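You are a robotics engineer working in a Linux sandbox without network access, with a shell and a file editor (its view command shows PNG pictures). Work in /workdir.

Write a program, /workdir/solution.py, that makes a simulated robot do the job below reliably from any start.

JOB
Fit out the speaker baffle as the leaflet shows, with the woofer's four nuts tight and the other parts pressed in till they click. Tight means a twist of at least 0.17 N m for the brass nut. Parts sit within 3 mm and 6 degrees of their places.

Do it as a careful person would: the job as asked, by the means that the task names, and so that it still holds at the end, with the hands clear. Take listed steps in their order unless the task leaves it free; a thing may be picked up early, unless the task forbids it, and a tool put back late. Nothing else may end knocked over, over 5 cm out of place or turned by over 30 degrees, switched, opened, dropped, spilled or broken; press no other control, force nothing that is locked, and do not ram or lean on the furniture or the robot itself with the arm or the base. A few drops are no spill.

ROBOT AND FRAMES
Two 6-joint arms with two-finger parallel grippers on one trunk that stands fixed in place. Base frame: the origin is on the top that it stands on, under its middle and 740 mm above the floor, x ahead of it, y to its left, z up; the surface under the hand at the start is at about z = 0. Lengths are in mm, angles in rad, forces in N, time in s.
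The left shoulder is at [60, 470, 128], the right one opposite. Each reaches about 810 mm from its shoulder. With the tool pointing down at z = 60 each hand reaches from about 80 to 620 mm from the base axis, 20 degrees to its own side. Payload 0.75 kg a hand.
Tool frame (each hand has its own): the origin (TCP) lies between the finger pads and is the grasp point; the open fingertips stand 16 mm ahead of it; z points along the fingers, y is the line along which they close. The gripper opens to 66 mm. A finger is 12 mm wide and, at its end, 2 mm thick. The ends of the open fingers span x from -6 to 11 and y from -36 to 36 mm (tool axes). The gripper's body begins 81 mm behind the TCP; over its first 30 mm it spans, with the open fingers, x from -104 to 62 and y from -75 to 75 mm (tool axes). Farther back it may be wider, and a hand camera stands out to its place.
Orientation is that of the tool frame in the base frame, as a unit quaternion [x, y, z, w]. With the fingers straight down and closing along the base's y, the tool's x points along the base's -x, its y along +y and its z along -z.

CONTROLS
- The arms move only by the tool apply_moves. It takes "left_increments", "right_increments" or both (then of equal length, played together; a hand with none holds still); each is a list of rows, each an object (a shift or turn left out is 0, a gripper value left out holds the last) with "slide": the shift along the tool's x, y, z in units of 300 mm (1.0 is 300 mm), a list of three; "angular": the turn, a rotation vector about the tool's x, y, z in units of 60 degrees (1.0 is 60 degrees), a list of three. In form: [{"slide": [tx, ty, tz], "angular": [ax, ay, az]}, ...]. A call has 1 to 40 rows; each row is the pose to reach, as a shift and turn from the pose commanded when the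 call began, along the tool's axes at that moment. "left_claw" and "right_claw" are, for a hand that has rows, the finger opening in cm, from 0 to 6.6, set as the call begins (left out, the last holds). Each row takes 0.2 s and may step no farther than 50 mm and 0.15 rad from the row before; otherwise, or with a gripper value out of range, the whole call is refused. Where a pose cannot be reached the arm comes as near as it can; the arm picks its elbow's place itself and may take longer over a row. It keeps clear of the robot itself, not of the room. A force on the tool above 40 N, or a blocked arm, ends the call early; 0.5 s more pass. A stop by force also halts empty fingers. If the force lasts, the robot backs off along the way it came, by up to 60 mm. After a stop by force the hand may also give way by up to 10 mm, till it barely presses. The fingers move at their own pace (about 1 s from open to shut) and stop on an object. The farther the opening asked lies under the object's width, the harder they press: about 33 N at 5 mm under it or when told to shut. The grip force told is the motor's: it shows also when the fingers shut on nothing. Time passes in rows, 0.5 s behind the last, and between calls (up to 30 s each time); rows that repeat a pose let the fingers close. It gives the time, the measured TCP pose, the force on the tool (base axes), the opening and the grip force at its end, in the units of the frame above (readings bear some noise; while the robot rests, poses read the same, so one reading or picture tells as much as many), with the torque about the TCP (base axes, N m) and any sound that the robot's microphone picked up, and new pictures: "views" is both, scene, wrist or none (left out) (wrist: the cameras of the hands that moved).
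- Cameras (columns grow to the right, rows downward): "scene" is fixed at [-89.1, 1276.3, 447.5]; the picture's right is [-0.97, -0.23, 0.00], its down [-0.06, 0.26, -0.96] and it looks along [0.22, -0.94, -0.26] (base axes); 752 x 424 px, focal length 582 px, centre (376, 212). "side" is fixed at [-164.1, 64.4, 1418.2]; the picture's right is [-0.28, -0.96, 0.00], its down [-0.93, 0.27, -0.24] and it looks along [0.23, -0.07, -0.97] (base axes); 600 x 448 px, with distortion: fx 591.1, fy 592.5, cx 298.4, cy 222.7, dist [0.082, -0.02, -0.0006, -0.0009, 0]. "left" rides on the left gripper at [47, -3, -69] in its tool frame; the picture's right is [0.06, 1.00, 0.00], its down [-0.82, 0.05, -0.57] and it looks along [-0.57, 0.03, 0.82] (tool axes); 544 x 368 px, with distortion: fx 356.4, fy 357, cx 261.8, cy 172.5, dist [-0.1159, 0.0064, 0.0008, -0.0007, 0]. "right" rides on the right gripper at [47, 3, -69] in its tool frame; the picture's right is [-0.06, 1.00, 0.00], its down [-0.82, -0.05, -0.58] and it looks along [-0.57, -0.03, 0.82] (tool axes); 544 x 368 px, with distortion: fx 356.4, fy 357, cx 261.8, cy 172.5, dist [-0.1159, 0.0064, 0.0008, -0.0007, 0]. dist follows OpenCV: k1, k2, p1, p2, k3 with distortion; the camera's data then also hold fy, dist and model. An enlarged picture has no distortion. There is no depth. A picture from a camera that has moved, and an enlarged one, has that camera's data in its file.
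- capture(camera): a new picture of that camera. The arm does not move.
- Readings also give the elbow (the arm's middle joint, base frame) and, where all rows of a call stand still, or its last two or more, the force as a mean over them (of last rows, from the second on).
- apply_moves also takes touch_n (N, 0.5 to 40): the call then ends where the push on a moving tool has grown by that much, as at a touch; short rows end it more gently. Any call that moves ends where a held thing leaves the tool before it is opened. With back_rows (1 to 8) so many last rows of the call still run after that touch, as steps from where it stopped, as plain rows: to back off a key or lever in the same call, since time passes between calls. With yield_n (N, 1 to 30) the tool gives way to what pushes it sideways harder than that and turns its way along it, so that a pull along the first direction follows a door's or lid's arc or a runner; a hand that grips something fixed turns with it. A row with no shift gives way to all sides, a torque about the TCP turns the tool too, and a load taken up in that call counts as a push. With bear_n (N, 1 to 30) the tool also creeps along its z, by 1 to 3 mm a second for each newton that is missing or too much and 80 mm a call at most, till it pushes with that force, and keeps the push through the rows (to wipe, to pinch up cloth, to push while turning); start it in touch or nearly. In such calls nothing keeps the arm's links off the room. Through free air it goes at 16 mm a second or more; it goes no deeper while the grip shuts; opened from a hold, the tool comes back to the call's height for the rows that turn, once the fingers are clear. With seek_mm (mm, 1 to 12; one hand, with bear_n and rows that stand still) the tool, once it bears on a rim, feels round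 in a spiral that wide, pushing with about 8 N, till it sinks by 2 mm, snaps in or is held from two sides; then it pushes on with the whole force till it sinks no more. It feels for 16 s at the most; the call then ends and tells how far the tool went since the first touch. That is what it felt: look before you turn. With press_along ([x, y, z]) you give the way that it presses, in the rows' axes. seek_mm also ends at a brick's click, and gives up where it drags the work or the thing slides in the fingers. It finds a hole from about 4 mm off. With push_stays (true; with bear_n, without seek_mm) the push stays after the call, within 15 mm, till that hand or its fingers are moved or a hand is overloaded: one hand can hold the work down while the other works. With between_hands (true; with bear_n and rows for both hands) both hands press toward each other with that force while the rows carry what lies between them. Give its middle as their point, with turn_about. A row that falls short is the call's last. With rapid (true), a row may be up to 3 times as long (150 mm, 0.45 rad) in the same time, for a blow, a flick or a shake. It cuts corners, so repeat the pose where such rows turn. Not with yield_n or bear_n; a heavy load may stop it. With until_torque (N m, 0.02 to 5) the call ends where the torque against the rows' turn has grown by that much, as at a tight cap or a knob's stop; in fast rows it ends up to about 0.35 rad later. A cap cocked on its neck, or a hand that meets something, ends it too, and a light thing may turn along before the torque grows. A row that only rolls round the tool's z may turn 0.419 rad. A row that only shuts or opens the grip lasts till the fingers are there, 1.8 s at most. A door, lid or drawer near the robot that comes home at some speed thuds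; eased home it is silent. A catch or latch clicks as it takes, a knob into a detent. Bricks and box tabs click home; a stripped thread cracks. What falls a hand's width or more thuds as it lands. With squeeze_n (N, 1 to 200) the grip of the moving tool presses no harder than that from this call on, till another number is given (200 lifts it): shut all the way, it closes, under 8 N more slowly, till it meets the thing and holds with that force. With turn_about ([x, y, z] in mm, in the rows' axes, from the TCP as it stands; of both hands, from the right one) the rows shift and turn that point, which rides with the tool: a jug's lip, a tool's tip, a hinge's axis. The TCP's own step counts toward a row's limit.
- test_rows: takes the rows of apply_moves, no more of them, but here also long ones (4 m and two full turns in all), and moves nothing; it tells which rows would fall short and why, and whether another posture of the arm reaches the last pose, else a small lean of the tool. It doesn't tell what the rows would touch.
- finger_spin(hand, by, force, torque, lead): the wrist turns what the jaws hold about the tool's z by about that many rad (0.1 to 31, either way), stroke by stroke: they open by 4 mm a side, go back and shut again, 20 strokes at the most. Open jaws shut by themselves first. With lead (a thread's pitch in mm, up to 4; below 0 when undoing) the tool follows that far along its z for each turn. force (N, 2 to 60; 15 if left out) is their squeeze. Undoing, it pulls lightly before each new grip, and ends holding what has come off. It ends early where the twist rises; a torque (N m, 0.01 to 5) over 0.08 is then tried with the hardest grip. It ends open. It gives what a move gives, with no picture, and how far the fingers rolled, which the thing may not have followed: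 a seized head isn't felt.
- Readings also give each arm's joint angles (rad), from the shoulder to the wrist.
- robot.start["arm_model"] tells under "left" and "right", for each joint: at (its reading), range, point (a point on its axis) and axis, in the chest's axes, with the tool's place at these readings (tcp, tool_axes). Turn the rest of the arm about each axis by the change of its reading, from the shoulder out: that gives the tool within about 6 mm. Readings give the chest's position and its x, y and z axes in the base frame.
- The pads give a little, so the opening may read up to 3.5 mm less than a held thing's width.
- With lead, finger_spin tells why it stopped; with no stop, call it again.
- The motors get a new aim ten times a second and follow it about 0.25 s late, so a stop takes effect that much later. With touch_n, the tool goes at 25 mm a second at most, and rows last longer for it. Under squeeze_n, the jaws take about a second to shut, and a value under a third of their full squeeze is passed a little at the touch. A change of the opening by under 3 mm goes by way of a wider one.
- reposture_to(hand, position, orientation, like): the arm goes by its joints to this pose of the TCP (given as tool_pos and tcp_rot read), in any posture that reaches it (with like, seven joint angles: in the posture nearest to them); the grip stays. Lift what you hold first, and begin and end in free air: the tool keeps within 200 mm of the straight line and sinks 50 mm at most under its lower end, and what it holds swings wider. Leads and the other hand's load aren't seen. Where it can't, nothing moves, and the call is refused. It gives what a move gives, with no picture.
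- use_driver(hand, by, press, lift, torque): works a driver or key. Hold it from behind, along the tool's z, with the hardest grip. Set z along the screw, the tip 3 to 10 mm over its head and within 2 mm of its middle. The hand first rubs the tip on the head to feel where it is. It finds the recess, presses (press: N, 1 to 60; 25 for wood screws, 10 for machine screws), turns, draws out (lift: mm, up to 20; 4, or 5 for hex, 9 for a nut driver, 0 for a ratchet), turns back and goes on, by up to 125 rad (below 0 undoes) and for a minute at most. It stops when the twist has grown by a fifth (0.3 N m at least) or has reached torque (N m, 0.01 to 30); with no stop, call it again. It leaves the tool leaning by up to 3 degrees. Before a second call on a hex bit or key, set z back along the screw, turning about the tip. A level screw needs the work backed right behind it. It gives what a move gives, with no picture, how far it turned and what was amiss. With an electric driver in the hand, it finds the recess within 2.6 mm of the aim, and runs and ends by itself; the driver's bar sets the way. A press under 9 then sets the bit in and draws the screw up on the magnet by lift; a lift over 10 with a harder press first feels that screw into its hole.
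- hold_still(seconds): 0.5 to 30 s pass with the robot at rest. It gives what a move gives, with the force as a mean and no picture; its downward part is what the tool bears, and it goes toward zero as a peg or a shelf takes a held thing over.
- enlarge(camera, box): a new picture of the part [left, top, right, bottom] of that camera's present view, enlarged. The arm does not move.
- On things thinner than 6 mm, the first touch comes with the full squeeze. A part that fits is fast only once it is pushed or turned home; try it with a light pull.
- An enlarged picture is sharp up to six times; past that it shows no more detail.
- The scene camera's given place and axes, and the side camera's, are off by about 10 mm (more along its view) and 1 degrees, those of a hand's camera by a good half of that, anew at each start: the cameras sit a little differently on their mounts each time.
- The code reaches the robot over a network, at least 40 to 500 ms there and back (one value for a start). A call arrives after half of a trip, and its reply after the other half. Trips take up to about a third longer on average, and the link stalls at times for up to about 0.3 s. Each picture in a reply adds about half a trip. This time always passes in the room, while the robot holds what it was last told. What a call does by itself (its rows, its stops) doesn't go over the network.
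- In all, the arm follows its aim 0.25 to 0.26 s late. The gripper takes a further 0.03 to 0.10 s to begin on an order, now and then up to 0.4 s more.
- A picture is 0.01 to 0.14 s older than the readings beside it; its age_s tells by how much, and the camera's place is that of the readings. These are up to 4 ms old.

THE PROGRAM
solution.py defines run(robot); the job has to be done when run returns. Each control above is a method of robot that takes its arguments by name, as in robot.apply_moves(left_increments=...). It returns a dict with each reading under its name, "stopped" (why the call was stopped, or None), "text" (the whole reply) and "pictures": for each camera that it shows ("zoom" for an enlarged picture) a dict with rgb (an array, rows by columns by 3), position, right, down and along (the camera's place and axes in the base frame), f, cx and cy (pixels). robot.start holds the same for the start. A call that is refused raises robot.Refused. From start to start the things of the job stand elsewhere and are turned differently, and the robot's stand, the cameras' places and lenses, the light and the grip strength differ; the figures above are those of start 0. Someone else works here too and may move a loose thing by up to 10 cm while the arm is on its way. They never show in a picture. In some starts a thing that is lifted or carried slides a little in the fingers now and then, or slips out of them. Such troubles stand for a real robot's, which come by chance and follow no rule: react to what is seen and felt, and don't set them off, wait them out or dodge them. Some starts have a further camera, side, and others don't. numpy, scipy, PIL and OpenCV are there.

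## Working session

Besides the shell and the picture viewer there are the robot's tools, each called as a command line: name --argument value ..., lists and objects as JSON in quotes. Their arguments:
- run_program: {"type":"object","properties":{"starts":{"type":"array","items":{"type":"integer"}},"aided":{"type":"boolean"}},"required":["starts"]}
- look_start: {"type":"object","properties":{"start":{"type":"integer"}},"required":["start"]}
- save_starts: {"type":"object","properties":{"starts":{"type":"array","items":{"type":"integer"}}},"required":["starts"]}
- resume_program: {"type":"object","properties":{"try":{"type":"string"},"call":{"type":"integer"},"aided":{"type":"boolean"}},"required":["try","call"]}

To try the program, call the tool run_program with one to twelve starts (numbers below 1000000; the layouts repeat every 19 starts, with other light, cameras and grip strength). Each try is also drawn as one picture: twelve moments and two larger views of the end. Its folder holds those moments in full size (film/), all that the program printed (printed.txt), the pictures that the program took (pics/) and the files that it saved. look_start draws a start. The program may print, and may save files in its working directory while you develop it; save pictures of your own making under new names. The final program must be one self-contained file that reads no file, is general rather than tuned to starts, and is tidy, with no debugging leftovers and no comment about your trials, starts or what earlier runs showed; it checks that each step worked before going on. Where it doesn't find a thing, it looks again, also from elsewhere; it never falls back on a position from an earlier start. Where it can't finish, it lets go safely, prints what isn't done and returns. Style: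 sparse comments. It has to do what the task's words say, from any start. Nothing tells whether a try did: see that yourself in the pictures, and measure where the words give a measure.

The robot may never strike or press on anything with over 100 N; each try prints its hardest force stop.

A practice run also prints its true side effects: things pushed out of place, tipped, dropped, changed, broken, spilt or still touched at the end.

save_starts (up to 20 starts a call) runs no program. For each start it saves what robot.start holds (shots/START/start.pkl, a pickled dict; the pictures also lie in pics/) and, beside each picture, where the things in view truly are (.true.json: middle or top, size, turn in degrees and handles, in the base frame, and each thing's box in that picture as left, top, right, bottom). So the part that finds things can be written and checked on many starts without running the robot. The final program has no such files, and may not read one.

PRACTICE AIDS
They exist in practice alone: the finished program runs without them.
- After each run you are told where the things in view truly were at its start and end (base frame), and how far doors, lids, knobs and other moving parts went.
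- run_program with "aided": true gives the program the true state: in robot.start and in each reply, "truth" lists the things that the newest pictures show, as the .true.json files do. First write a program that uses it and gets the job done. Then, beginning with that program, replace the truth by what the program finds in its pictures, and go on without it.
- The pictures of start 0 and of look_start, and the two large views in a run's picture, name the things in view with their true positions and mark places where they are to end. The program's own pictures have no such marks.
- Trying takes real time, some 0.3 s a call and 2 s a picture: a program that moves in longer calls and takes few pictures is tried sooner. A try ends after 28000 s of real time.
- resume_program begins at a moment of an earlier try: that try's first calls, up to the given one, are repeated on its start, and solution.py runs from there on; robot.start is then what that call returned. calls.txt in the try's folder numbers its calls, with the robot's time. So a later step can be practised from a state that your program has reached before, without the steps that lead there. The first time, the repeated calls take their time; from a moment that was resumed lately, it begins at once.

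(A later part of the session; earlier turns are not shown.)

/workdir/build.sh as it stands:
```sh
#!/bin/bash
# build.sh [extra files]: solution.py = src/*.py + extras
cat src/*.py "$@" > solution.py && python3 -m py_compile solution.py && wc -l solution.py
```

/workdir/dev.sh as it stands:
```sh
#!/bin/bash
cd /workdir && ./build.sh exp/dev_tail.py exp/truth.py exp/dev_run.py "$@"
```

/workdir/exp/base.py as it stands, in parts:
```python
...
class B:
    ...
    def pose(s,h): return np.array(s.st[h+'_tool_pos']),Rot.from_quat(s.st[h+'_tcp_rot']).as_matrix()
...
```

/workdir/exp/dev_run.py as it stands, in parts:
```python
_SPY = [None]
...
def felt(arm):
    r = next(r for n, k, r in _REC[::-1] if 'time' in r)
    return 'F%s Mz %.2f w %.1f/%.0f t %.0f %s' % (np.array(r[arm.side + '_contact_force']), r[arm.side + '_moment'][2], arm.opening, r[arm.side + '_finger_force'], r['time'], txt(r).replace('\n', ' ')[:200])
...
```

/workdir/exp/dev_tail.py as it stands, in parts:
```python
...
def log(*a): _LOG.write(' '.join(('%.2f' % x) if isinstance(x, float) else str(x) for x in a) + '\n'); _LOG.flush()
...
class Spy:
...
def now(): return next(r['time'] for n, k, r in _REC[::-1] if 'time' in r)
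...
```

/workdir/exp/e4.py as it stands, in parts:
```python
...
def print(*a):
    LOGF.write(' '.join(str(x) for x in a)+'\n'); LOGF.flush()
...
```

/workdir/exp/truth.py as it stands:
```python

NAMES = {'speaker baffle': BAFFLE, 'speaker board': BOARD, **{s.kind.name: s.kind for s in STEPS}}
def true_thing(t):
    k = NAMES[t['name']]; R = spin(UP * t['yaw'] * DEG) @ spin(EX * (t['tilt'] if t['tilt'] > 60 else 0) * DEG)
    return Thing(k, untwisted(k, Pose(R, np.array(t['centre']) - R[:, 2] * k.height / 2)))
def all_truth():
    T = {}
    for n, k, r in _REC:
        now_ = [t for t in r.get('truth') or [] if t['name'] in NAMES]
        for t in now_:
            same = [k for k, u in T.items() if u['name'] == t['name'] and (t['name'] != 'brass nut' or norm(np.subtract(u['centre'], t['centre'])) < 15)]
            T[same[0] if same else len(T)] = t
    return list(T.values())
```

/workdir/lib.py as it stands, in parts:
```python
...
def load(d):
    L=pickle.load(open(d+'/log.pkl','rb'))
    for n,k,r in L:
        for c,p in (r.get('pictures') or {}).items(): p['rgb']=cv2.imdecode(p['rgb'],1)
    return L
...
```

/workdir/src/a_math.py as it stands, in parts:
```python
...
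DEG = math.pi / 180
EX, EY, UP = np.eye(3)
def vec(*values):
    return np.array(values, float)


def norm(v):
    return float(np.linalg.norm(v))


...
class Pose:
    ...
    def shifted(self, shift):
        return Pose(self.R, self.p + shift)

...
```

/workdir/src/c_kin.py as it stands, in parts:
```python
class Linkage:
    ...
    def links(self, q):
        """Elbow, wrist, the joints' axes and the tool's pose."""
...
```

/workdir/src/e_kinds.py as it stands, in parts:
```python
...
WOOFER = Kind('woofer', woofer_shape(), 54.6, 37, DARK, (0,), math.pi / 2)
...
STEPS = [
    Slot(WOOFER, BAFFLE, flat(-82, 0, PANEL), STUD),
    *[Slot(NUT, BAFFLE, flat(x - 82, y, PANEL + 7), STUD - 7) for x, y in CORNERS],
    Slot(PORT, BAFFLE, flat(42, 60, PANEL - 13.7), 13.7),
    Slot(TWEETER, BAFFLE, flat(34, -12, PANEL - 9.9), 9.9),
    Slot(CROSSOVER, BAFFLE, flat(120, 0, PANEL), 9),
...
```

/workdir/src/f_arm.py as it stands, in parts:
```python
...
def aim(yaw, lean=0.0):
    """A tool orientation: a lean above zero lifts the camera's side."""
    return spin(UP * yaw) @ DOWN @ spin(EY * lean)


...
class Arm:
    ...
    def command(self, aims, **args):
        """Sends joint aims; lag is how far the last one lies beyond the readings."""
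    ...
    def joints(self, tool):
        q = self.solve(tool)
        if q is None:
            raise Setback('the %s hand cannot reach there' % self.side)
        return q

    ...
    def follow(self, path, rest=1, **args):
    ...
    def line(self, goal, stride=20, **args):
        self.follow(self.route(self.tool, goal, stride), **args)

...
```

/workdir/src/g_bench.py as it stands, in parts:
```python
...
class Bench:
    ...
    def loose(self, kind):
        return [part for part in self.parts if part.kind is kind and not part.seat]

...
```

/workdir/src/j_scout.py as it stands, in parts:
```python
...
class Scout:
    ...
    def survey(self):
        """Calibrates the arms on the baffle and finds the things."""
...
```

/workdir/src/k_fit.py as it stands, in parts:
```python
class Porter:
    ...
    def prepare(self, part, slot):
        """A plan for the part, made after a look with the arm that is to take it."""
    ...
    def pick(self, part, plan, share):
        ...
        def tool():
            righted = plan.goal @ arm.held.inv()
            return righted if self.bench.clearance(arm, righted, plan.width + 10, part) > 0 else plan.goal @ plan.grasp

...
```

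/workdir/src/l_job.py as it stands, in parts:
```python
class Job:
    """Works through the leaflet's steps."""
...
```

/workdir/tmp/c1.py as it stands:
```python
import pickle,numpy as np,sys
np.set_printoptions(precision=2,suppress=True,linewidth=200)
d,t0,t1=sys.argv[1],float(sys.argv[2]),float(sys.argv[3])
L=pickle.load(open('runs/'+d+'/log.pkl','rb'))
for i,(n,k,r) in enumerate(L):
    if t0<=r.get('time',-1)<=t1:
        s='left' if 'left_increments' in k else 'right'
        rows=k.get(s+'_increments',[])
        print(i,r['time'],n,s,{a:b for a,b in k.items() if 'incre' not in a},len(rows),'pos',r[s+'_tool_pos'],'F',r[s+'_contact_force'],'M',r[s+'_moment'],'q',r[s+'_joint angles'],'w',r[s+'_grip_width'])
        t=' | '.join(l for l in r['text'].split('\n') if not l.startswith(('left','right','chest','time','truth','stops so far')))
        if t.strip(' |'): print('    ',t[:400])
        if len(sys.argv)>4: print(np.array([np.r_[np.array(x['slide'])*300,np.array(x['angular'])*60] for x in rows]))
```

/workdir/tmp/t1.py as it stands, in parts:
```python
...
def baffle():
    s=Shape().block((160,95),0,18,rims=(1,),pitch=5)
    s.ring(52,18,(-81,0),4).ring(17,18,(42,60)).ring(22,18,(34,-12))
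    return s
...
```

run_program --starts '[0,3,25]' --aided true

```text
start 0: the program ran to its end; ended at 202 s after 95 calls; force stops 0; side effects: speaker woofer is still touched; picture: runs/020_start0/film.png
truly, at the start (base frame, mm): speaker baffle middle [315.0, 80.0, 29.0], turned -90.0 degrees; woofer middle [375.0, 345.0, 38.0], turned -86.0 degrees; brass nut middle [196.0, 457.0, 10.0], turned -167.0 degrees; brass nut middle [141.0, 351.0, 9.0], turned 54.0 degrees; brass nut middle [258.0, 485.0, 9.0], turned -165.0 degrees; brass nut middle [260.0, 382.0, 18.0], turned -78.0 degrees; tweeter middle [121.0, -329.0, 16.0], turned -14.0 degrees; port tube middle [314.0, -362.0, 33.0], turned -6.0 degrees; crossover board middle [342.0, -140.0, 22.0], turned -90.0 degrees; large coil middle [342.0, -210.0, 20.0], turned -90.0 degrees; small coil middle [250.0, -274.0, 18.0], turned -165.0 degrees; large capacitor middle [357.0, -285.0, 26.0], turned 50.0 degrees; small capacitor middle [439.0, -3.0, 22.0], turned 18.0 degrees; resistor middle [136.0, -248.0, 8.0], turned 1.0 degrees; speaker board middle [330.0, 80.0, 5.0], turned -90.0 degrees; speaker leaflet middle [580.0, 50.0, 133.0], turned -93.0 degrees
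truly, at the end (base frame, mm): speaker baffle middle [315.0, 80.0, 29.0], turned -90.0 degrees; woofer middle [305.0, -25.0, 70.0], turned -123.0 degrees; brass nut middle [196.0, 457.0, 10.0], turned -167.0 degrees; brass nut middle [141.0, 351.0, 9.0], turned 54.0 degrees; brass nut middle [258.0, 485.0, 9.0], turned -165.0 degrees; brass nut middle [260.0, 382.0, 18.0], turned -78.0 degrees; tweeter middle [121.0, -329.0, 16.0], turned -14.0 degrees; port tube middle [314.0, -362.0, 33.0], turned -6.0 degrees; crossover board middle [342.0, -140.0, 22.0], turned -90.0 degrees; large coil middle [342.0, -210.0, 20.0], turned -90.0 degrees; small coil middle [250.0, -274.0, 18.0], turned -165.0 degrees; large capacitor middle [357.0, -285.0, 26.0], turned 50.0 degrees; small capacitor middle [439.0, -3.0, 22.0], turned 18.0 degrees; resistor middle [136.0, -248.0, 8.0], turned 1.0 degrees; speaker board middle [330.0, 80.0, 5.0], turned -90.0 degrees; speaker leaflet middle [580.0, 50.0, 133.0], turned -93.0 degrees
Traceback (most recent call last):
  File "solution.py", line 1982, in run
    try: experiment(robot); log('END', now())
         ~~~~~~~~~~^^^^^^^
  File "solution.py", line 2009, in experiment
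    arm.line(Pose(R, sh + out * 430 + UP * 150), 15)
    ~~~~~~~~^^^^^^^^^^^^^^^^^^^^^^^^^^^^^^^^^^^^^^^^
  File "solution.py", line 737, in line
    self.follow(self.route(self.tool, goal, stride), **args)
    ~~~~~~~~~~~^^^^^^^^^^^^^^^^^^^^^^^^^^^^^^^^^^^^^^^^^^^^^
  File "solution.py", line 734, in follow
    self.play(steps[i:i + 32], rest if i + 32 >= len(steps) else 0, **args)
    ~~~~~~~~~^^^^^^^^^^^^^^^^^^^^^^^^^^^^^^^^^^^^^^^^^^^^^^^^^^^^^^^^^^^^^^
  File "solution.py", line 708, in play
    raise Setback('the %s hand was stopped' % self.side)
<run_path>.Setback: the left hand was stopped

start 3: the program ran to its end; ended at 273 s after 107 calls; force stops 0; side effects: speaker woofer is still touched; picture: runs/020_start3/film.png
truly, at the start (base frame, mm): speaker baffle middle [265.0, 180.0, 29.0], turned -90.0 degrees; woofer middle [325.0, 445.0, 38.0], turned -86.0 degrees; brass nut middle [197.0, 478.0, 18.0], turned -2.0 degrees; brass nut middle [65.0, 607.0, 9.0], turned 178.0 degrees; brass nut middle [389.0, 272.0, 18.0], turned -170.0 degrees; brass nut middle [247.0, 555.0, 18.0], turned 121.0 degrees; tweeter middle [363.0, -115.0, 25.0], turned -90.0 degrees; port tube middle [33.0, -198.0, 33.0], turned -129.0 degrees; crossover board middle [292.0, -40.0, 22.0], turned -90.0 degrees; large coil middle [250.0, -314.0, 11.0], turned 149.0 degrees; small coil middle [302.0, -135.0, 18.0], turned -127.0 degrees; large capacitor middle [245.0, -168.0, 26.0], turned -90.0 degrees; small capacitor middle [192.0, -226.0, 13.0], turned -140.0 degrees; resistor middle [303.0, -184.0, 17.0], turned 159.0 degrees; speaker leaflet middle [534.0, 215.0, 133.0], turned -93.0 degrees; speaker board middle [280.0, 180.0, 5.0], turned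 -90.0 degrees
truly, at the end (base frame, mm): speaker baffle middle [265.0, 180.0, 29.0], turned -90.0 degrees; woofer middle [299.0, -16.0, 64.0], turned -108.0 degrees; brass nut middle [197.0, 478.0, 18.0], turned -2.0 degrees; brass nut middle [65.0, 607.0, 9.0], turned 178.0 degrees; brass nut middle [389.0, 272.0, 18.0], turned -170.0 degrees; brass nut middle [247.0, 555.0, 18.0], turned 121.0 degrees; tweeter middle [364.0, -115.0, 25.0], turned -89.0 degrees; port tube middle [33.0, -198.0, 33.0], turned -129.0 degrees; crossover board middle [292.0, -40.0, 22.0], turned -90.0 degrees; large coil middle [250.0, -314.0, 11.0], turned 149.0 degrees; small coil middle [302.0, -135.0, 18.0], turned -127.0 degrees; large capacitor middle [245.0, -168.0, 26.0], turned -90.0 degrees; small capacitor middle [192.0, -226.0, 13.0], turned -140.0 degrees; resistor middle [303.0, -184.0, 17.0], turned 159.0 degrees; speaker board middle [280.0, 180.0, 5.0], turned -90.0 degrees; speaker leaflet middle [534.0, 215.0, 133.0], turned -93.0 degrees
Traceback (most recent call last):
  File "solution.py", line 1982, in run
    try: experiment(robot); log('END', now())
         ~~~~~~~~~~^^^^^^^
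  File "solution.py", line 2009, in experiment
    arm.line(Pose(R, sh + out * 430 + UP * 150), 15)
    ~~~~~~~~^^^^^^^^^^^^^^^^^^^^^^^^^^^^^^^^^^^^^^^^
  File "solution.py", line 737, in line
    self.follow(self.route(self.tool, goal, stride), **args)
    ~~~~~~~~~~~^^^^^^^^^^^^^^^^^^^^^^^^^^^^^^^^^^^^^^^^^^^^^
  File "solution.py", line 734, in follow
    self.play(steps[i:i + 32], rest if i + 32 >= len(steps) else 0, **args)
    ~~~~~~~~~^^^^^^^^^^^^^^^^^^^^^^^^^^^^^^^^^^^^^^^^^^^^^^^^^^^^^^^^^^^^^^
  File "solution.py", line 708, in play
    raise Setback('the %s hand was stopped' % self.side)
<run_path>.Setback: the left hand was stopped

start 25: the program ran to its end; ended at 203 s after 93 calls; force stops 0; side effects: speaker woofer is still touched; picture: runs/020_start25/film.png
truly, at the start (base frame, mm): speaker baffle middle [315.0, 80.0, 29.0], turned -90.0 degrees; woofer middle [375.0, 345.0, 38.0], turned -86.0 degrees; brass nut middle [452.0, 225.0, 18.0], turned -29.0 degrees; brass nut middle [143.0, 160.0, 9.0], turned -64.0 degrees; brass nut middle [215.0, 419.0, 18.0], turned -2.0 degrees; brass nut middle [102.0, 360.0, 9.0], turned 102.0 degrees; tweeter middle [337.0, -235.0, 25.0], turned 75.0 degrees; port tube middle [327.0, -324.0, 33.0], turned -137.0 degrees; crossover board middle [342.0, -140.0, 22.0], turned -90.0 degrees; large coil middle [255.0, -347.0, 11.0], turned 119.0 degrees; small coil middle [153.0, -271.0, 9.0], turned -26.0 degrees; large capacitor middle [448.0, -70.0, 26.0], turned -167.0 degrees; small capacitor middle [254.0, -283.0, 22.0], turned -31.0 degrees; resistor middle [124.0, -363.0, 8.0], turned -179.0 degrees; blue t-shirt middle [545.0, -414.0, 60.0]; speaker board middle [330.0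, 80.0, 5.0], turned -90.0 degrees
truly, at the end (base frame, mm): speaker baffle middle [315.0, 80.0, 29.0], turned -90.0 degrees; woofer middle [305.0, -24.0, 70.0], turned -127.0 degrees; brass nut middle [452.0, 225.0, 18.0], turned -29.0 degrees; brass nut middle [143.0, 160.0, 9.0], turned -64.0 degrees; brass nut middle [215.0, 419.0, 18.0], turned -2.0 degrees; brass nut middle [102.0, 360.0, 9.0], turned 102.0 degrees; tweeter middle [337.0, -235.0, 25.0], turned 75.0 degrees; port tube middle [327.0, -324.0, 33.0], turned -137.0 degrees; crossover board middle [342.0, -140.0, 22.0], turned -90.0 degrees; large coil middle [255.0, -347.0, 11.0], turned 119.0 degrees; small coil middle [153.0, -271.0, 9.0], turned -26.0 degrees; large capacitor middle [448.0, -70.0, 26.0], turned -167.0 degrees; small capacitor middle [254.0, -283.0, 22.0], turned -31.0 degrees; resistor middle [124.0, -363.0, 8.0], turned -179.0 degrees; speaker board middle [330.0, 80.0, 5.0], turned -90.0 degrees; speaker leaflet middle [591.0, 114.0, 133.0], turned -89.0 degrees
Traceback (most recent call last):
  File "solution.py", line 1982, in run
    try: experiment(robot); log('END', now())
         ~~~~~~~~~~^^^^^^^
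  File "solution.py", line 2009, in experiment
    arm.line(Pose(R, sh + out * 430 + UP * 150), 15)
    ~~~~~~~~^^^^^^^^^^^^^^^^^^^^^^^^^^^^^^^^^^^^^^^^
  File "solution.py", line 737, in line
    self.follow(self.route(self.tool, goal, stride), **args)
    ~~~~~~~~~~~^^^^^^^^^^^^^^^^^^^^^^^^^^^^^^^^^^^^^^^^^^^^^
  File "solution.py", line 734, in follow
    self.play(steps[i:i + 32], rest if i + 32 >= len(steps) else 0, **args)
    ~~~~~~~~~^^^^^^^^^^^^^^^^^^^^^^^^^^^^^^^^^^^^^^^^^^^^^^^^^^^^^^^^^^^^^^
  File "solution.py", line 708, in play
    raise Setback('the %s hand was stopped' % self.side)
<run_path>.Setback: the left hand was stopped
```

```bash
cd /workdir; for s in 0 3 25; do grep -E "^lean|Trace|Error" runs/020_start$s/out.txt | cut -c1-150; echo; done
```

```text
lean 0 r 460 wrist r 459.23 z -0.22 -8.38 0.28 F[ 0.4  0.9 -8.2] Mz -0.02 w 55.0/33 t 181 
lean 0 r 490 wrist r 489.57 z 8.61 -1.05 -0.08 F[-4.6  7.  -8.6] Mz -0.02 w 55.0/33 t 185 
lean 0 r 510 wrist r 509.92 z -0.13 -3.32 0.11 F[-0.6  1.8 -7.5] Mz 0.03 w 55.0/32 t 190 
lean 0 r 530 wrist r 528.68 z 3.99 -1.07 -0.09 F[-5.7 10.1 -9. ] Mz -0.01 w 55.0/32 t 194 
lean 0 r 550 wrist r 551.11 z 0.79 0.13 -4.43 F[-5.4 12.5 -8.8] Mz -0.03 w 55.0/32 t 199 
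lean 0 r 570 the left hand cannot reach there
Traceback (most recent call last):

lean 0 r 460 wrist r 459.64 z -0.54 -9.35 1.20 F[ 0.5  0.9 -9.7] Mz -0.01 w 54.8/33 t 246 
lean 0 r 490 wrist r 490.68 z 8.37 -1.67 0.12 F[-3.6  8.6 -7.8] Mz 0.01 w 54.8/32 t 252 
lean 0 r 510 wrist r 511.48 z 0.79 -0.55 -2.84 F[-4.6  9.3 -7.9] Mz 0.02 w 54.8/33 t 257 
lean 0 r 530 wrist r 530.93 z 3.03 -0.29 0.39 F[-5.9 11.5 -8.6] Mz 0.00 w 54.8/33 t 262 
lean 0 r 550 wrist r 551.75 z -0.74 0.10 0.65 F[-6.3 11.1 -9.5] Mz 0.01 w 54.8/33 t 268 
lean 0 r 570 the left hand cannot reach there
Traceback (most recent call last):

lean 0 r 460 wrist r 462.22 z -1.80 -8.79 -0.16 F[ 0.9  0.1 -9. ] Mz 0.02 w 55.0/33 t 181 
lean 0 r 490 wrist r 491.29 z 7.20 -1.89 1.58 F[-4.6  7.6 -7.5] Mz 0.02 w 55.0/33 t 185 
lean 0 r 510 wrist r 510.48 z 0.94 -0.77 0.22 F[-3.9  8.3 -8.3] Mz 0.02 w 55.0/32 t 190 
lean 0 r 530 wrist r 531.64 z 0.89 -0.07 -1.55 F[-5.9 11.1 -9.4] Mz -0.02 w 55.0/33 t 195 
lean 0 r 550 wrist r 551.17 z 0.44 0.72 0.57 F[-5.5 10.6 -9.4] Mz 0.01 w 55.0/32 t 199 
lean 0 r 570 the left hand cannot reach there
Traceback (most recent call last):
```

```bash
cd /workdir; python3 tmp/c1.py 020_start0 170 203 | cut -c1-260
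```

```text
75 171.3 apply_moves left {'left_claw': 0.0} 1 pos [374.5, 345.3, 62.5] F [0.0, 0.2, 7.6] M [-0.13, 0.07, -0.03] q [0.332, 0.105, 0.0, 2.025, 0.089, 1.051, -0.059] w 55.0
76 172.4 apply_moves left {} 3 pos [371.7, 345.9, 72.5] F [0.1, -0.2, -9.0] M [-0.06, -0.14, -0.01] q [0.332, 0.091, 0.0, 2.004, 0.091, 1.107, -0.058] w 55.0
77 174.8 apply_moves left {} 9 pos [367.9, 344.3, 191.3] F [-0.1, -0.5, -8.8] M [-0.06, -0.15, 0.0] q [0.333, -0.044, 0.0, 1.749, 0.091, 1.494, -0.054] w 55.0
78 177.2 apply_moves left {} 9 pos [250.9, 91.3, 169.6] F [-3.2, 6.6, -7.7] M [-0.14, -0.05, 0.0] q [1.073, 0.25, 0.0, 1.438, 0.065, 1.484, 0.049] w 55.0
79 179.0 apply_moves left {} 6 pos [263.0, 67.3, 130.5] F [-4.3, 6.9, -6.0] M [0.12, 0.07, 0.01] q [1.066, 0.372, 0.0, 1.389, 0.087, 1.424, 0.037] w 55.0
80 180.8 apply_moves left {} 6 pos [261.6, 64.5, 157.5] F [0.4, 0.9, -8.2] M [-0.14, -0.03, -0.02] q [1.07, 0.37, 0.0, 1.3, 0.091, 1.524, 0.047] w 55.0
81 182.0 apply_moves left {} 3 pos [261.0, 64.7, 166.0] F [0.6, -2.4, -7.5] M [0.04, 0.02, 0.03] q [1.072, 0.356, 0.0, 1.295, 0.089, 1.527, 0.044] w 55.0
82 183.8 apply_moves left {} 6 pos [275.9, 38.1, 139.3] F [-4.5, 8.7, -5.6] M [0.14, 0.13, 0.01] q [1.072, 0.463, 0.0, 1.215, 0.087, 1.478, 0.038] w 55.0
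83 185.3 apply_moves left {} 5 pos [277.2, 40.0, 164.8] F [-4.6, 7.0, -8.6] M [-0.1, -0.08, -0.02] q [1.066, 0.464, 0.0, 1.126, 0.089, 1.583, 0.044] w 55.0
84 186.3 apply_moves left {} 2 pos [275.9, 38.7, 165.9] F [-2.6, 5.7, -5.5] M [-0.11, -0.01, 0.0] q [1.068, 0.471, 0.0, 1.114, 0.093, 1.595, 0.035] w 55.0
85 188.1 apply_moves left {} 6 pos [286.3, 20.6, 130.8] F [-5.2, 8.8, -6.3] M [0.08, 0.06, -0.02] q [1.07, 0.562, 0.0, 1.077, 0.086, 1.536, 0.047] w 55.0
86 189.9 apply_moves left {} 6 pos [285.8, 22.1, 162.7] F [-0.6, 1.8, -7.5] M [-0.12, -0.04, 0.03] q [1.07, 0.562, 0.0, 0.972, 0.087, 1.651, 0.04] w 55.0
87 190.9 apply_moves left {} 2 pos [286.4, 20.2, 166.1] F [-1.3, 1.7, -8.1] M [0.14, 0.04, -0.04] q [1.07, 0.562, 0.0, 0.962, 0.089, 1.651, 0.042] w 55.0
88 192.5 apply_moves left {} 5 pos [295.7, 2.1, 135.1] F [-4.9, 9.1, -6.6] M [0.11, 0.09, 0.02] q [1.07, 0.648, 0.0, 0.916, 0.093, 1.602, 0.045] w 55.0
89 194.0 apply_moves left {} 5 pos [295.4, 4.4, 165.1] F [-5.7, 10.1, -9.0] M [-0.15, 0.0, -0.01] q [1.068, 0.656, 0.0, 0.801, 0.093, 1.719, 0.04] w 55.0
90 195.0 apply_moves left {} 2 pos [296.0, 3.9, 165.9] F [-5.8, 11.0, -8.6] M [-0.17, -0.02, 0.02] q [1.07, 0.661, 0.0, 0.787, 0.084, 1.726, 0.042] w 55.0
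91 196.8 apply_moves left {} 6 pos [305.3, -13.8, 132.0] F [-3.3, 6.5, -5.3] M [0.1, 0.04, -0.01] q [1.068, 0.756, 0.0, 0.73, 0.091, 1.684, 0.04] w 55.0
92 198.6 apply_moves left {} 6 pos [306.6, -12.1, 166.4] F [-5.4, 12.5, -8.8] M [-0.14, -0.06, -0.03] q [1.066, 0.819, 0.0, 0.499, 0.089, 1.869, 0.045] w 55.0
93 199.6 apply_moves left {} 2 pos [307.1, -14.2, 161.8] F [-3.7, 5.5, -8.4] M [-0.14, 0.0, -0.02] q [1.066, 0.819, 0.0, 0.513, 0.089, 1.848, 0.04] w 55.0
94 201.2 apply_moves left {} 5 pos [316.0, -31.6, 135.7] F [-3.3, 6.6, -6.4] M [-0.1, -0.07, -0.01] q [1.07, 0.97, 0.0, 0.309, 0.087, 1.89, 0.035] w 55.0
95 202.4 apply_moves left {} 11 pos [307.3, -17.6, 92.6] F [-6.5, 11.1, -7.9] M [-0.07, -0.04, 0.01] q [1.07, 0.878, 0.0, 0.637, 0.086, 1.737, 0.044] w 55.0
     stopped in row 4 (left hand): the arm was blocked; the commanded pose is now the measured one
```

```bash
cd /workdir; cat > exp/e12.py <<'E'

def experiment(robot):
    spy = _SPY[0] = Spy(robot)
    job = Job(spy); job.scout.survey()
    part = job.bench.loose(WOOFER)[0]
    plan, share = job.porter.prepare(part, STEPS[0]); arm = plan.arm
    job.porter.pick(part, plan, share)
    sh = arm.linkage.shoulder * (1, 1, 0)
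    heading = math.atan2(-400, 200)
    out = vec(math.cos(heading), math.sin(heading), 0)
    lean = 0 if abs(job.bench.baffle.pose.p[0] - 315) < 20 else 24
    R = aim(heading, lean * DEG)
    arm.line(arm.tool.shifted(UP * (190 - arm.tool.p[2])), 15)
    arm.follow([arm.joints(Pose(R, sh + out * 430 + UP * 170))])
    for r in (440, 470, 490, 510, 530, 550, 570, 590, 610):
        try:
            a = Pose(R, sh + out * r + UP * 125)
            arm.line(a, 10); q0 = arm.q.copy(); t0 = now(); res = []
            aimq = q0 + vec(0, -0.08 - 0.014, 0, 0, 0, 0)
            for i in range(4):
                rep = arm.command([aimq]); res.append((round(now() - t0, 1), round(arm.q[1] - q0[1], 3), rep['stopped'] and 'STOP'))
            log('lean', lean, 'r', r, 'wrist r', norm((arm.linkage.links(q0)[1] - sh)[:2]), 'q1', q0[1], res, felt(arm))
        except Setback as s:
            log('lean', lean, 'r', r, s); break
E
./dev.sh exp/res.py exp/e12.py
```

```text
2009 solution.py
```

run_program --starts '[0,3,25,22]' --aided true

```text
start 0: the program ran to its end; ended at 206 s after 113 calls; force stops 0; side effects: speaker woofer is still touched; picture: runs/021_start0/film.png
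truly, at the start (base frame, mm): speaker baffle middle [315.0, 80.0, 29.0], turned -90.0 degrees; woofer middle [375.0, 345.0, 38.0], turned -86.0 degrees; brass nut middle [196.0, 457.0, 10.0], turned -167.0 degrees; brass nut middle [141.0, 351.0, 9.0], turned 54.0 degrees; brass nut middle [258.0, 485.0, 9.0], turned -165.0 degrees; brass nut middle [260.0, 382.0, 18.0], turned -78.0 degrees; tweeter middle [121.0, -329.0, 16.0], turned -14.0 degrees; port tube middle [314.0, -362.0, 33.0], turned -6.0 degrees; crossover board middle [342.0, -140.0, 22.0], turned -90.0 degrees; large coil middle [342.0, -210.0, 20.0], turned -90.0 degrees; small coil middle [250.0, -274.0, 18.0], turned -165.0 degrees; large capacitor middle [357.0, -285.0, 26.0], turned 50.0 degrees; small capacitor middle [439.0, -3.0, 22.0], turned 18.0 degrees; resistor middle [136.0, -248.0, 8.0], turned 1.0 degrees; speaker board middle [330.0, 80.0, 5.0], turned -90.0 degrees; speaker leaflet middle [580.0, 50.0, 133.0], turned -93.0 degrees
truly, at the end (base frame, mm): speaker baffle middle [315.0, 80.0, 29.0], turned -90.0 degrees; woofer middle [315.0, -40.0, 120.0], turned -122.0 degrees; brass nut middle [196.0, 457.0, 10.0], turned -167.0 degrees; brass nut middle [141.0, 351.0, 9.0], turned 54.0 degrees; brass nut middle [258.0, 485.0, 9.0], turned -165.0 degrees; brass nut middle [260.0, 382.0, 18.0], turned -78.0 degrees; tweeter middle [121.0, -329.0, 16.0], turned -14.0 degrees; port tube middle [314.0, -362.0, 33.0], turned -6.0 degrees; crossover board middle [342.0, -140.0, 22.0], turned -90.0 degrees; large coil middle [342.0, -210.0, 20.0], turned -90.0 degrees; small coil middle [250.0, -274.0, 18.0], turned -165.0 degrees; large capacitor middle [357.0, -285.0, 26.0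], turned 50.0 degrees; small capacitor middle [439.0, -3.0, 22.0], turned 18.0 degrees; resistor middle [136.0, -248.0, 8.0], turned 1.0 degrees; speaker board middle [330.0, 80.0, 5.0], turned -90.0 degrees; speaker leaflet middle [580.0, 50.0, 133.0], turned -93.0 degrees

start 3: the program ran to its end; ended at 262 s after 105 calls; force stops 0; side effects: speaker woofer is still touched; picture: runs/021_start3/film.png
truly, at the start (base frame, mm): speaker baffle middle [265.0, 180.0, 29.0], turned -90.0 degrees; woofer middle [325.0, 445.0, 38.0], turned -86.0 degrees; brass nut middle [197.0, 478.0, 18.0], turned -2.0 degrees; brass nut middle [65.0, 607.0, 9.0], turned 178.0 degrees; brass nut middle [389.0, 272.0, 18.0], turned -170.0 degrees; brass nut middle [247.0, 555.0, 18.0], turned 121.0 degrees; tweeter middle [363.0, -115.0, 25.0], turned -90.0 degrees; port tube middle [33.0, -198.0, 33.0], turned -129.0 degrees; crossover board middle [292.0, -40.0, 22.0], turned -90.0 degrees; large coil middle [250.0, -314.0, 11.0], turned 149.0 degrees; small coil middle [302.0, -135.0, 18.0], turned -127.0 degrees; large capacitor middle [245.0, -168.0, 26.0], turned -90.0 degrees; small capacitor middle [192.0, -226.0, 13.0], turned -140.0 degrees; resistor middle [303.0, -184.0, 17.0], turned 159.0 degrees; speaker leaflet middle [534.0, 215.0, 133.0], turned -93.0 degrees; speaker board middle [280.0, 180.0, 5.0], turned -90.0 degrees
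truly, at the end (base frame, mm): speaker baffle middle [265.0, 180.0, 29.0], turned -90.0 degrees; woofer middle [270.0, 39.0, 115.0], turned -140.0 degrees; brass nut middle [197.0, 478.0, 18.0], turned -2.0 degrees; brass nut middle [65.0, 607.0, 9.0], turned 178.0 degrees; brass nut middle [389.0, 272.0, 18.0], turned -170.0 degrees; brass nut middle [247.0, 555.0, 18.0], turned 121.0 degrees; tweeter middle [363.0, -115.0, 25.0], turned -90.0 degrees; port tube middle [33.0, -198.0, 33.0], turned -129.0 degrees; crossover board middle [292.0, -40.0, 22.0], turned -90.0 degrees; large coil middle [250.0, -314.0, 11.0], turned 149.0 degrees; small coil middle [302.0, -135.0, 18.0], turned -127.0 degrees; large capacitor middle [245.0, -168.0, 26.0], turned -90.0 degrees; small capacitor middle [192.0, -226.0, 13.0], turned -140.0 degrees; resistor middle [303.0, -184.0, 17.0], turned 159.0 degrees; speaker board middle [280.0, 180.0, 5.0], turned -90.0 degrees; speaker leaflet middle [534.0, 215.0, 133.0], turned -93.0 degrees

start 25: the program ran to its end; ended at 157 s after 69 calls; force stops 0; side effects: none; picture: runs/021_start25/film.png
truly, at the start (base frame, mm): speaker baffle middle [315.0, 80.0, 29.0], turned -90.0 degrees; woofer middle [375.0, 345.0, 38.0], turned -86.0 degrees; brass nut middle [452.0, 225.0, 18.0], turned -29.0 degrees; brass nut middle [143.0, 160.0, 9.0], turned -64.0 degrees; brass nut middle [215.0, 419.0, 18.0], turned -2.0 degrees; brass nut middle [102.0, 360.0, 9.0], turned 102.0 degrees; tweeter middle [337.0, -235.0, 25.0], turned 75.0 degrees; port tube middle [327.0, -324.0, 33.0], turned -137.0 degrees; crossover board middle [342.0, -140.0, 22.0], turned -90.0 degrees; large coil middle [255.0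, -347.0, 11.0], turned 119.0 degrees; small coil middle [153.0, -271.0, 9.0], turned -26.0 degrees; large capacitor middle [448.0, -70.0, 26.0], turned -167.0 degrees; small capacitor middle [254.0, -283.0, 22.0], turned -31.0 degrees; resistor middle [124.0, -363.0, 8.0], turned -179.0 degrees; blue t-shirt middle [545.0, -414.0, 60.0]; speaker board middle [330.0, 80.0, 5.0], turned -90.0 degrees
truly, at the end (base frame, mm): speaker baffle middle [315.0, 80.0, 29.0], turned -90.0 degrees; woofer middle [390.0, 393.0, 38.0], turned -86.0 degrees; brass nut middle [452.0, 225.0, 18.0], turned -29.0 degrees; brass nut middle [143.0, 160.0, 9.0], turned -64.0 degrees; brass nut middle [215.0, 419.0, 18.0], turned -2.0 degrees; brass nut middle [102.0, 360.0, 9.0], turned 102.0 degrees; tweeter middle [337.0, -235.0, 25.0], turned 75.0 degrees; port tube middle [327.0, -324.0, 33.0], turned -137.0 degrees; crossover board middle [342.0, -140.0, 22.0], turned -90.0 degrees; large coil middle [255.0, -347.0, 11.0], turned 119.0 degrees; small coil middle [153.0, -271.0, 9.0], turned -26.0 degrees; large capacitor middle [448.0, -70.0, 26.0], turned -167.0 degrees; small capacitor middle [254.0, -283.0, 22.0], turned -31.0 degrees; resistor middle [124.0, -363.0, 8.0], turned -179.0 degrees; red t-shirt middle [538.0, 568.0, 50.0]; speaker board middle [330.0, 80.0, 5.0], turned -90.0 degrees
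Traceback (most recent call last):
  File "solution.py", line 1982, in run
    try: experiment(robot); log('END', now())
         ~~~~~~~~~~^^^^^^^
  File "solution.py", line 1992, in experiment
    job.porter.pick(part, plan, share)
    ~~~~~~~~~~~~~~~^^^^^^^^^^^^^^^^^^^
  File "solution.py", line 1528, in pick
    raise Setback('the %s has moved' % kind.name)
<run_path>.Setback: the woofer has moved

start 22: the program ran to its end; ended at 234 s after 102 calls; force stops 0; side effects: speaker woofer is still touched; picture: runs/021_start22/film.png
truly, at the start (base frame, mm): speaker baffle middle [265.0, 180.0, 29.0], turned -90.0 degrees; woofer middle [325.0, 445.0, 38.0], turned -86.0 degrees; brass nut middle [197.0, 478.0, 18.0], turned -2.0 degrees; brass nut middle [65.0, 607.0, 9.0], turned 178.0 degrees; brass nut middle [389.0, 272.0, 18.0], turned -170.0 degrees; brass nut middle [247.0, 555.0, 18.0], turned 121.0 degrees; tweeter middle [363.0, -115.0, 25.0], turned -90.0 degrees; port tube middle [33.0, -198.0, 33.0], turned -130.0 degrees; crossover board middle [292.0, -40.0, 22.0], turned -90.0 degrees; large coil middle [250.0, -314.0, 11.0], turned 149.0 degrees; small coil middle [302.0, -135.0, 18.0], turned -127.0 degrees; large capacitor middle [245.0, -168.0, 26.0], turned -90.0 degrees; small capacitor middle [192.0, -226.0, 13.0], turned -140.0 degrees; resistor middle [303.0, -184.0, 17.0], turned 159.0 degrees; speaker leaflet middle [534.0, 215.0, 133.0], turned -93.0 degrees; speaker board middle [280.0, 180.0, 5.0], turned -90.0 degrees
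truly, at the end (base frame, mm): speaker baffle middle [265.0, 180.0, 29.0], turned -90.0 degrees; woofer middle [270.0, 38.0, 110.0], turned -140.0 degrees; brass nut middle [197.0, 478.0, 18.0], turned -2.0 degrees; brass nut middle [65.0, 607.0, 9.0], turned 178.0 degrees; brass nut middle [389.0, 272.0, 18.0], turned -170.0 degrees; brass nut middle [247.0, 555.0, 18.0], turned 121.0 degrees; tweeter middle [363.0, -115.0, 25.0], turned -90.0 degrees; port tube middle [33.0, -198.0, 33.0], turned -130.0 degrees; crossover board middle [292.0, -40.0, 22.0], turned -90.0 degrees; large coil middle [250.0, -314.0, 11.0], turned 149.0 degrees; small coil middle [302.0, -135.0, 18.0], turned -127.0 degrees; large capacitor middle [245.0, -168.0, 26.0], turned -90.0 degrees; small capacitor middle [192.0, -226.0, 13.0], turned -140.0 degrees; resistor middle [303.0, -184.0, 17.0], turned 159.0 degrees; speaker board middle [280.0, 180.0, 5.0], turned -90.0 degrees; speaker leaflet middle [534.0, 215.0, 133.0], turned -93.0 degrees
```

```bash
cd /workdir; for s in 0 25 3 22; do grep -E "^lean|Trace|Error" runs/021_start$s/out.txt | sed 's/np.float64//g' | cut -c1-230; echo; done
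```

```text
lean 0 r 440 wrist r 439.19 q1 0.31 [(1.0, (-0.063), None), (1.8, (-0.064), None), (2.6, (-0.064), None), (3.3, (-0.065), None)] F[ 2.8 -5.6 -4.6] Mz 0.01 w 55.2/33 t 176 
lean 0 r 470 wrist r 467.23 q1 0.41 [(0.8, (-0.058), None), (1.6, (-0.059), None), (2.4, (-0.059), None), (3.2, (-0.058), None)] F[ 2.9 -3.3 -7. ] Mz 0.02 w 55.2/33 t 181 
lean 0 r 490 wrist r 490.52 q1 0.49 [(1.0, (-0.054), None), (1.8, (-0.055), None), (2.6, (-0.057), None), (3.4, (-0.057), None)] F[ 2.5 -3.9 -5.8] Mz -0.02 w 55.2/32 t 186 
lean 0 r 510 wrist r 508.68 q1 0.56 [(1.0, (-0.051), None), (1.8, (-0.055), None), (2.6, (-0.054), None), (3.3, (-0.054), None)] F[ 2.1 -2.1 -6.8] Mz 0.01 w 55.2/32 t 191 
lean 0 r 530 wrist r 529.30 q1 0.65 [(1.0, (-0.052), None), (1.8, (-0.053), None), (2.6, (-0.054), None), (3.4, (-0.054), None)] F[ 2.7 -4.8 -5.4] Mz -0.01 w 55.2/33 t 196 
lean 0 r 550 wrist r 550.25 q1 0.77 [(1.0, (0.004), None), (1.8, (0.004), None), (2.6, (0.002), None), (3.4, (0.002), None)] F[ 10.4 -19.5  -5.4] Mz 0.00 w 55.2/33 t 201 
lean 0 r 570 wrist r 570.99 q1 0.96 [(1.5, (0.007), 'STOP'), (2.5, (0.001), None), (3.2, (-0.002), None), (4.0, (0.001), None)] F[ 0.6 -1.3 -8. ] Mz -0.05 w 55.2/33 t 206 
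lean 0 r 590 the left hand cannot reach there

Traceback (most recent call last):

lean 24 r 440 wrist r 521.46 q1 0.62 [(1.3, (-0.056), None), (2.4, (-0.056), None), (3.5, (-0.055), None), (4.6, (-0.056), None)] F[ 0.4 -1.8 -7.9] Mz 0.03 w 55.5/33 t 248 
lean 24 r 470 wrist r 551.81 q1 0.77 [(1.3, (-0.06), None), (2.4, (-0.062), None), (3.5, (-0.062), None), (4.6, (-0.063), None)] F[ 2.4 -5.5 -5.7] Mz -0.05 w 55.5/33 t 255 
lean 24 r 490 wrist r 572.72 q1 0.93 [(1.4, (-0.018), None), (2.7, (-0.019), None), (3.8, (-0.018), None), (4.9, (-0.02), None)] F[  6.9 -16.1  -5.3] Mz 0.00 w 55.5/32 t 262 
lean 24 r 510 the left hand cannot reach there

lean 24 r 440 wrist r 523.66 q1 0.63 [(1.2, (-0.065), None), (2.1, (-0.068), None), (3.0, (-0.068), None), (4.0, (-0.069), None)] F[ 2.3 -4.9 -6.5] Mz 0.02 w 55.4/33 t 222 
lean 24 r 470 wrist r 549.78 q1 0.76 [(1.2, (-0.044), None), (2.1, (-0.041), None), (3.0, (-0.041), None), (4.0, (-0.042), None)] F[ 0.  -0.8 -7.8] Mz 0.05 w 55.4/33 t 228 
lean 24 r 490 wrist r 573.80 q1 0.95 [(1.3, (-0.018), None), (2.2, (-0.017), None), (3.2, (-0.022), None), (4.1, (-0.023), None)] F[ 12.2 -22.3  -3.7] Mz 0.01 w 55.4/33 t 234 
lean 24 r 510 the left hand cannot reach there
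```

```bash
cd /workdir; python3 tmp/c1.py 021_start0 191 207 | cut -c1-260;  python3 tmp/c1.py 021_start22 223 235 | cut -c1-260; python3 - <<'E'
import pickle
L=pickle.load(open('/workdir/runs/021_start0/log.pkl','rb'))
for n,k,r in L:
    if 197<r.get('time',0)<199: print(k); print(r['text'][:1500])
E
```

```text
99 192.5 apply_moves left {} 5 pos [295.8, 4.3, 126.5] F [-5.4, 9.3, -7.7] M [-0.12, -0.05, 0.04] q [1.068, 0.651, 0.0, 0.939, 0.087, 1.59, 0.035] w 55.2
100 193.5 apply_moves left {} 2 pos [295.8, 4.4, 153.9] F [2.3, -6.1, -5.3] M [0.09, 0.1, 0.0] q [1.068, 0.6, 0.0, 0.935, 0.089, 1.59, 0.042] w 55.2
101 194.3 apply_moves left {} 1 pos [295.7, 4.0, 155.3] F [1.5, -5.1, -6.4] M [0.11, 0.08, 0.01] q [1.068, 0.597, 0.0, 0.935, 0.089, 1.59, 0.042] w 55.2
102 195.1 apply_moves left {} 1 pos [295.7, 3.9, 155.7] F [4.0, -5.9, -4.9] M [0.1, 0.11, 0.01] q [1.068, 0.597, 0.0, 0.934, 0.087, 1.59, 0.042] w 55.2
103 195.9 apply_moves left {} 1 pos [296.0, 4.0, 155.9] F [2.7, -4.8, -5.4] M [0.09, 0.07, -0.01] q [1.068, 0.597, 0.0, 0.934, 0.087, 1.59, 0.042] w 55.2
104 197.4 apply_moves left {} 5 pos [307.3, -14.8, 125.7] F [-5.5, 11.7, -8.2] M [-0.09, 0.0, -0.03] q [1.068, 0.768, 0.0, 0.728, 0.087, 1.677, 0.042] w 55.2
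105 198.4 apply_moves left {} 2 pos [308.2, -15.0, 126.2] F [11.8, -22.1, -5.5] M [0.06, 0.04, -0.03] q [1.066, 0.77, 0.0, 0.724, 0.087, 1.679, 0.042] w 55.2
106 199.2 apply_moves left {} 1 pos [308.4, -14.9, 126.5] F [11.3, -20.1, -5.3] M [0.05, -0.01, 0.0] q [1.066, 0.77, 0.0, 0.724, 0.087, 1.679, 0.042] w 55.2
107 200.0 apply_moves left {} 1 pos [308.4, -15.0, 126.7] F [11.3, -21.0, -5.3] M [0.02, -0.01, -0.02] q [1.065, 0.768, 0.0, 0.724, 0.087, 1.679, 0.042] w 55.2
108 200.8 apply_moves left {} 1 pos [308.4, -14.9, 127.1] F [10.4, -19.5, -5.4] M [-0.01, -0.02, 0.0] q [1.065, 0.768, 0.0, 0.724, 0.087, 1.679, 0.042] w 55.2
109 202.1 apply_moves left {} 4 pos [317.9, -31.4, 125.8] F [-5.4, 8.9, -7.2] M [-0.11, -0.04, 0.0] q [1.066, 0.965, 0.0, 0.354, 0.087, 1.859, 0.04] w 55.2
110 203.6 apply_moves left {} 2 pos [317.9, -30.9, 113.5] F [-1.5, 2.2, -5.2] M [-0.14, -0.04, 0.02] q [1.066, 0.972, 0.0, 0.382, 0.086, 1.843, 0.04] w 55.2
     stopped in row 2 (left hand): the arm was blocked; the commanded pose is now the measured one
111 204.6 apply_moves left {} 2 pos [317.7, -31.3, 141.8] F [0.0, -2.2, -7.9] M [-0.12, -0.04, 0.01] q [1.065, 0.965, 0.0, 0.297, 0.091, 1.894, 0.04] w 55.2
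112 205.3 apply_moves left {} 1 pos [317.9, -31.6, 144.0] F [0.7, -1.7, -8.3] M [-0.14, -0.03, -0.01] q [1.065, 0.965, 0.0, 0.29, 0.091, 1.895, 0.04] w 55.2
113 206.1 apply_moves left {} 1 pos [318.1, -31.4, 144.6] F [0.6, -1.3, -8.0] M [-0.17, -0.03, -0.05] q [1.065, 0.965, 0.0, 0.29, 0.091, 1.895, 0.04] w 55.2
93 224.4 apply_moves left {} 6 pos [267.6, 52.8, 123.2] F [-5.9, 10.8, -7.6] M [-0.19, -0.12, -0.03] q [1.108, 0.757, 0.0, 0.815, 0.003, 2.002, 0.012] w 55.4
94 225.6 apply_moves left {} 2 pos [267.7, 52.1, 148.5] F [-0.3, 0.3, -7.5] M [-0.18, -0.09, 0.01] q [1.108, 0.717, 0.0, 0.789, 0.003, 2.018, 0.012] w 55.4
95 226.5 apply_moves left {} 1 pos [268.1, 51.7, 149.4] F [-1.4, 0.7, -7.6] M [-0.14, -0.08, -0.01] q [1.108, 0.717, 0.0, 0.787, 0.003, 2.019, 0.012] w 55.4
96 227.4 apply_moves left {} 1 pos [268.1, 51.7, 149.9] F [0.6, -1.0, -7.6] M [-0.15, -0.09, 0.03] q [1.108, 0.717, 0.0, 0.787, 0.003, 2.019, 0.012] w 55.4
97 228.4 apply_moves left {} 1 pos [268.2, 51.4, 150.6] F [0.0, -0.8, -7.8] M [-0.13, -0.09, 0.05] q [1.108, 0.716, 0.0, 0.785, 0.003, 2.019, 0.012] w 55.4
98 230.1 apply_moves left {} 5 pos [277.1, 31.5, 125.1] F [-5.0, 10.7, -7.8] M [-0.16, -0.14, 0.03] q [1.108, 0.942, 0.0, 0.461, 0.01, 2.175, 0.019] w 55.4
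99 231.4 apply_moves left {} 2 pos [277.0, 31.4, 131.9] F [12.1, -23.2, -4.6] M [0.05, -0.03, 0.0] q [1.108, 0.925, 0.0, 0.468, 0.01, 2.169, 0.019] w 55.4
100 232.3 apply_moves left {} 1 pos [277.0, 31.2, 131.0] F [12.2, -23.3, -4.5] M [0.06, 0.01, -0.02] q [1.108, 0.925, 0.0, 0.471, 0.01, 2.166, 0.019] w 55.4
101 233.3 apply_moves left {} 1 pos [276.9, 31.3, 131.3] F [11.9, -22.6, -3.0] M [0.04, -0.02, 0.0] q [1.108, 0.923, 0.0, 0.473, 0.01, 2.164, 0.019] w 55.4
102 234.2 apply_moves left {} 1 pos [276.8, 31.2, 131.6] F [12.2, -22.3, -3.7] M [0.05, 0.0, 0.01] q [1.108, 0.922, 0.0, 0.473, 0.01, 2.164, 0.019] w 55.4
{'left_increments': [{'slide': [-0.02267539609007978, 0.00865593294240199, 0.10765348789668897], 'angular': [-0.0020348854270428557, 0.05611411471131146, -0.006744299272152223]}, {'slide': [-0.03793709092771981, 0.010446717696582558, 0.13353024905653313], 'angular': [-0.0024742146769431666, 0.06916070732427244, -0.0050747309143912645]}, {'slide': [-0.053206153703839236, 0.012270526216058784, 0.1594048866458123], 'angular': [-0.002966890023701264, 0.08221602090546098, -0.004412758726859283]}, {'slide': [-0.06848355333793013, 0.014141667437881249, 0.1852771078986968], 'angular': [-0.0034299920785799284, 0.0952857459871298, -0.002268712782959524]}, {'slide': [-0.06848355333793013, 0.014141667437881249, 0.1852771078986968], 'angular': [-0.0034299920785799275, 0.0952857459871298, -0.0022687127829595236]}]}
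time: 197.4
left_tool_pos: [307.3, -14.8, 125.7]
left_tcp_rot: [0.493, 0.869, -0.028, -0.036]
left_contact_force: [-5.5, 11.7, -8.2]
left_moment: [-0.09, 0.0, -0.03]
left_grip_width: 55.2
left_finger_force: 32.8
left_joint angles: [1.068, 0.768, 0.0, 0.728, 0.087, 1.677, 0.042]
left_elbow: [180.6, 250.6, 305.8]
right_tool_pos: [277.8, -443.8, 241.7]
right_tcp_rot: [-0.015, 0.984, -0.037, -0.172]
right_contact_force: [0.0, -0.8, 0.2]
right_moment: [0.01, 0.0, -0.04]
right_grip_width: 66.0
right_finger_force: 0.0
right_joint angles: [0.147, -0.236, 0.0, 1.822, -0.03, 1.908, 0.11]
right_elbow: [49.8, -470.4, 432.3]
left joints allow a turn about the tool's z of: [2.967, -2.967]
chest position: [0.1, 0.0, 128.0]
chest axes: [[1.0, 0.0, -0.0001], [0.0, 1.0, 0.0], [0.0001, 0.0, 1.0]]
{'left_increments': [{'slide': [0.008524206732490805, -0.006527676244704234, -0.09334834355756119], 'angular': [0.0014950504268813089, -0.04975416214756601, 0.001903996149982084]}, {'slide': [0.01704841346498161, -0.013055352489408468, -0.18669668711512238], 'angular': [0.002990100853762618, -0.09950832429513204, 0.003807992299964168]}]}
time: 198.4
left_tool_pos: [308.2, -15.0, 126.2]
left_tcp_rot: [0.492, 0.869, -0.029, -0.035]
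left_contact_force: [11.8, -22.1, -5.5]
left_moment: [0.06, 0.04, -0.03]
left_grip_width: 55.2
left_finger_force: 32.6
left_joint angles: [1.066, 0.77, 0.0, 0.724, 0.087, 1.679, 0.042]
left_elbow: [183.7, 248.7, 302.8]
right_tool_pos: [277.8, -443.8, 241.6]
right_tcp_rot: [-0.015, 0.984, -0.037, -0.172]
right_contact_force: [0.5, 0.2, -0.1]
right_moment: [0.02, 0.0, -0.01]
right_grip_width: 66.0
right_finger_force: 0.0
right_joint angles: [0.147, -0.236, 0.0, 1.822, -0.03, 1.908, 0.11]
right_elbow: [49.8, -470.4, 432.3]
left joints allow a turn about the tool's z of: [2.967, -2.967]
chest position: [0.1, 0.0, 128.0]
chest axes: [[1.0, 0.0, -0.0001], [0.0, 1.0, 0.0], [0.0001, 0.0, 1.0]]
```

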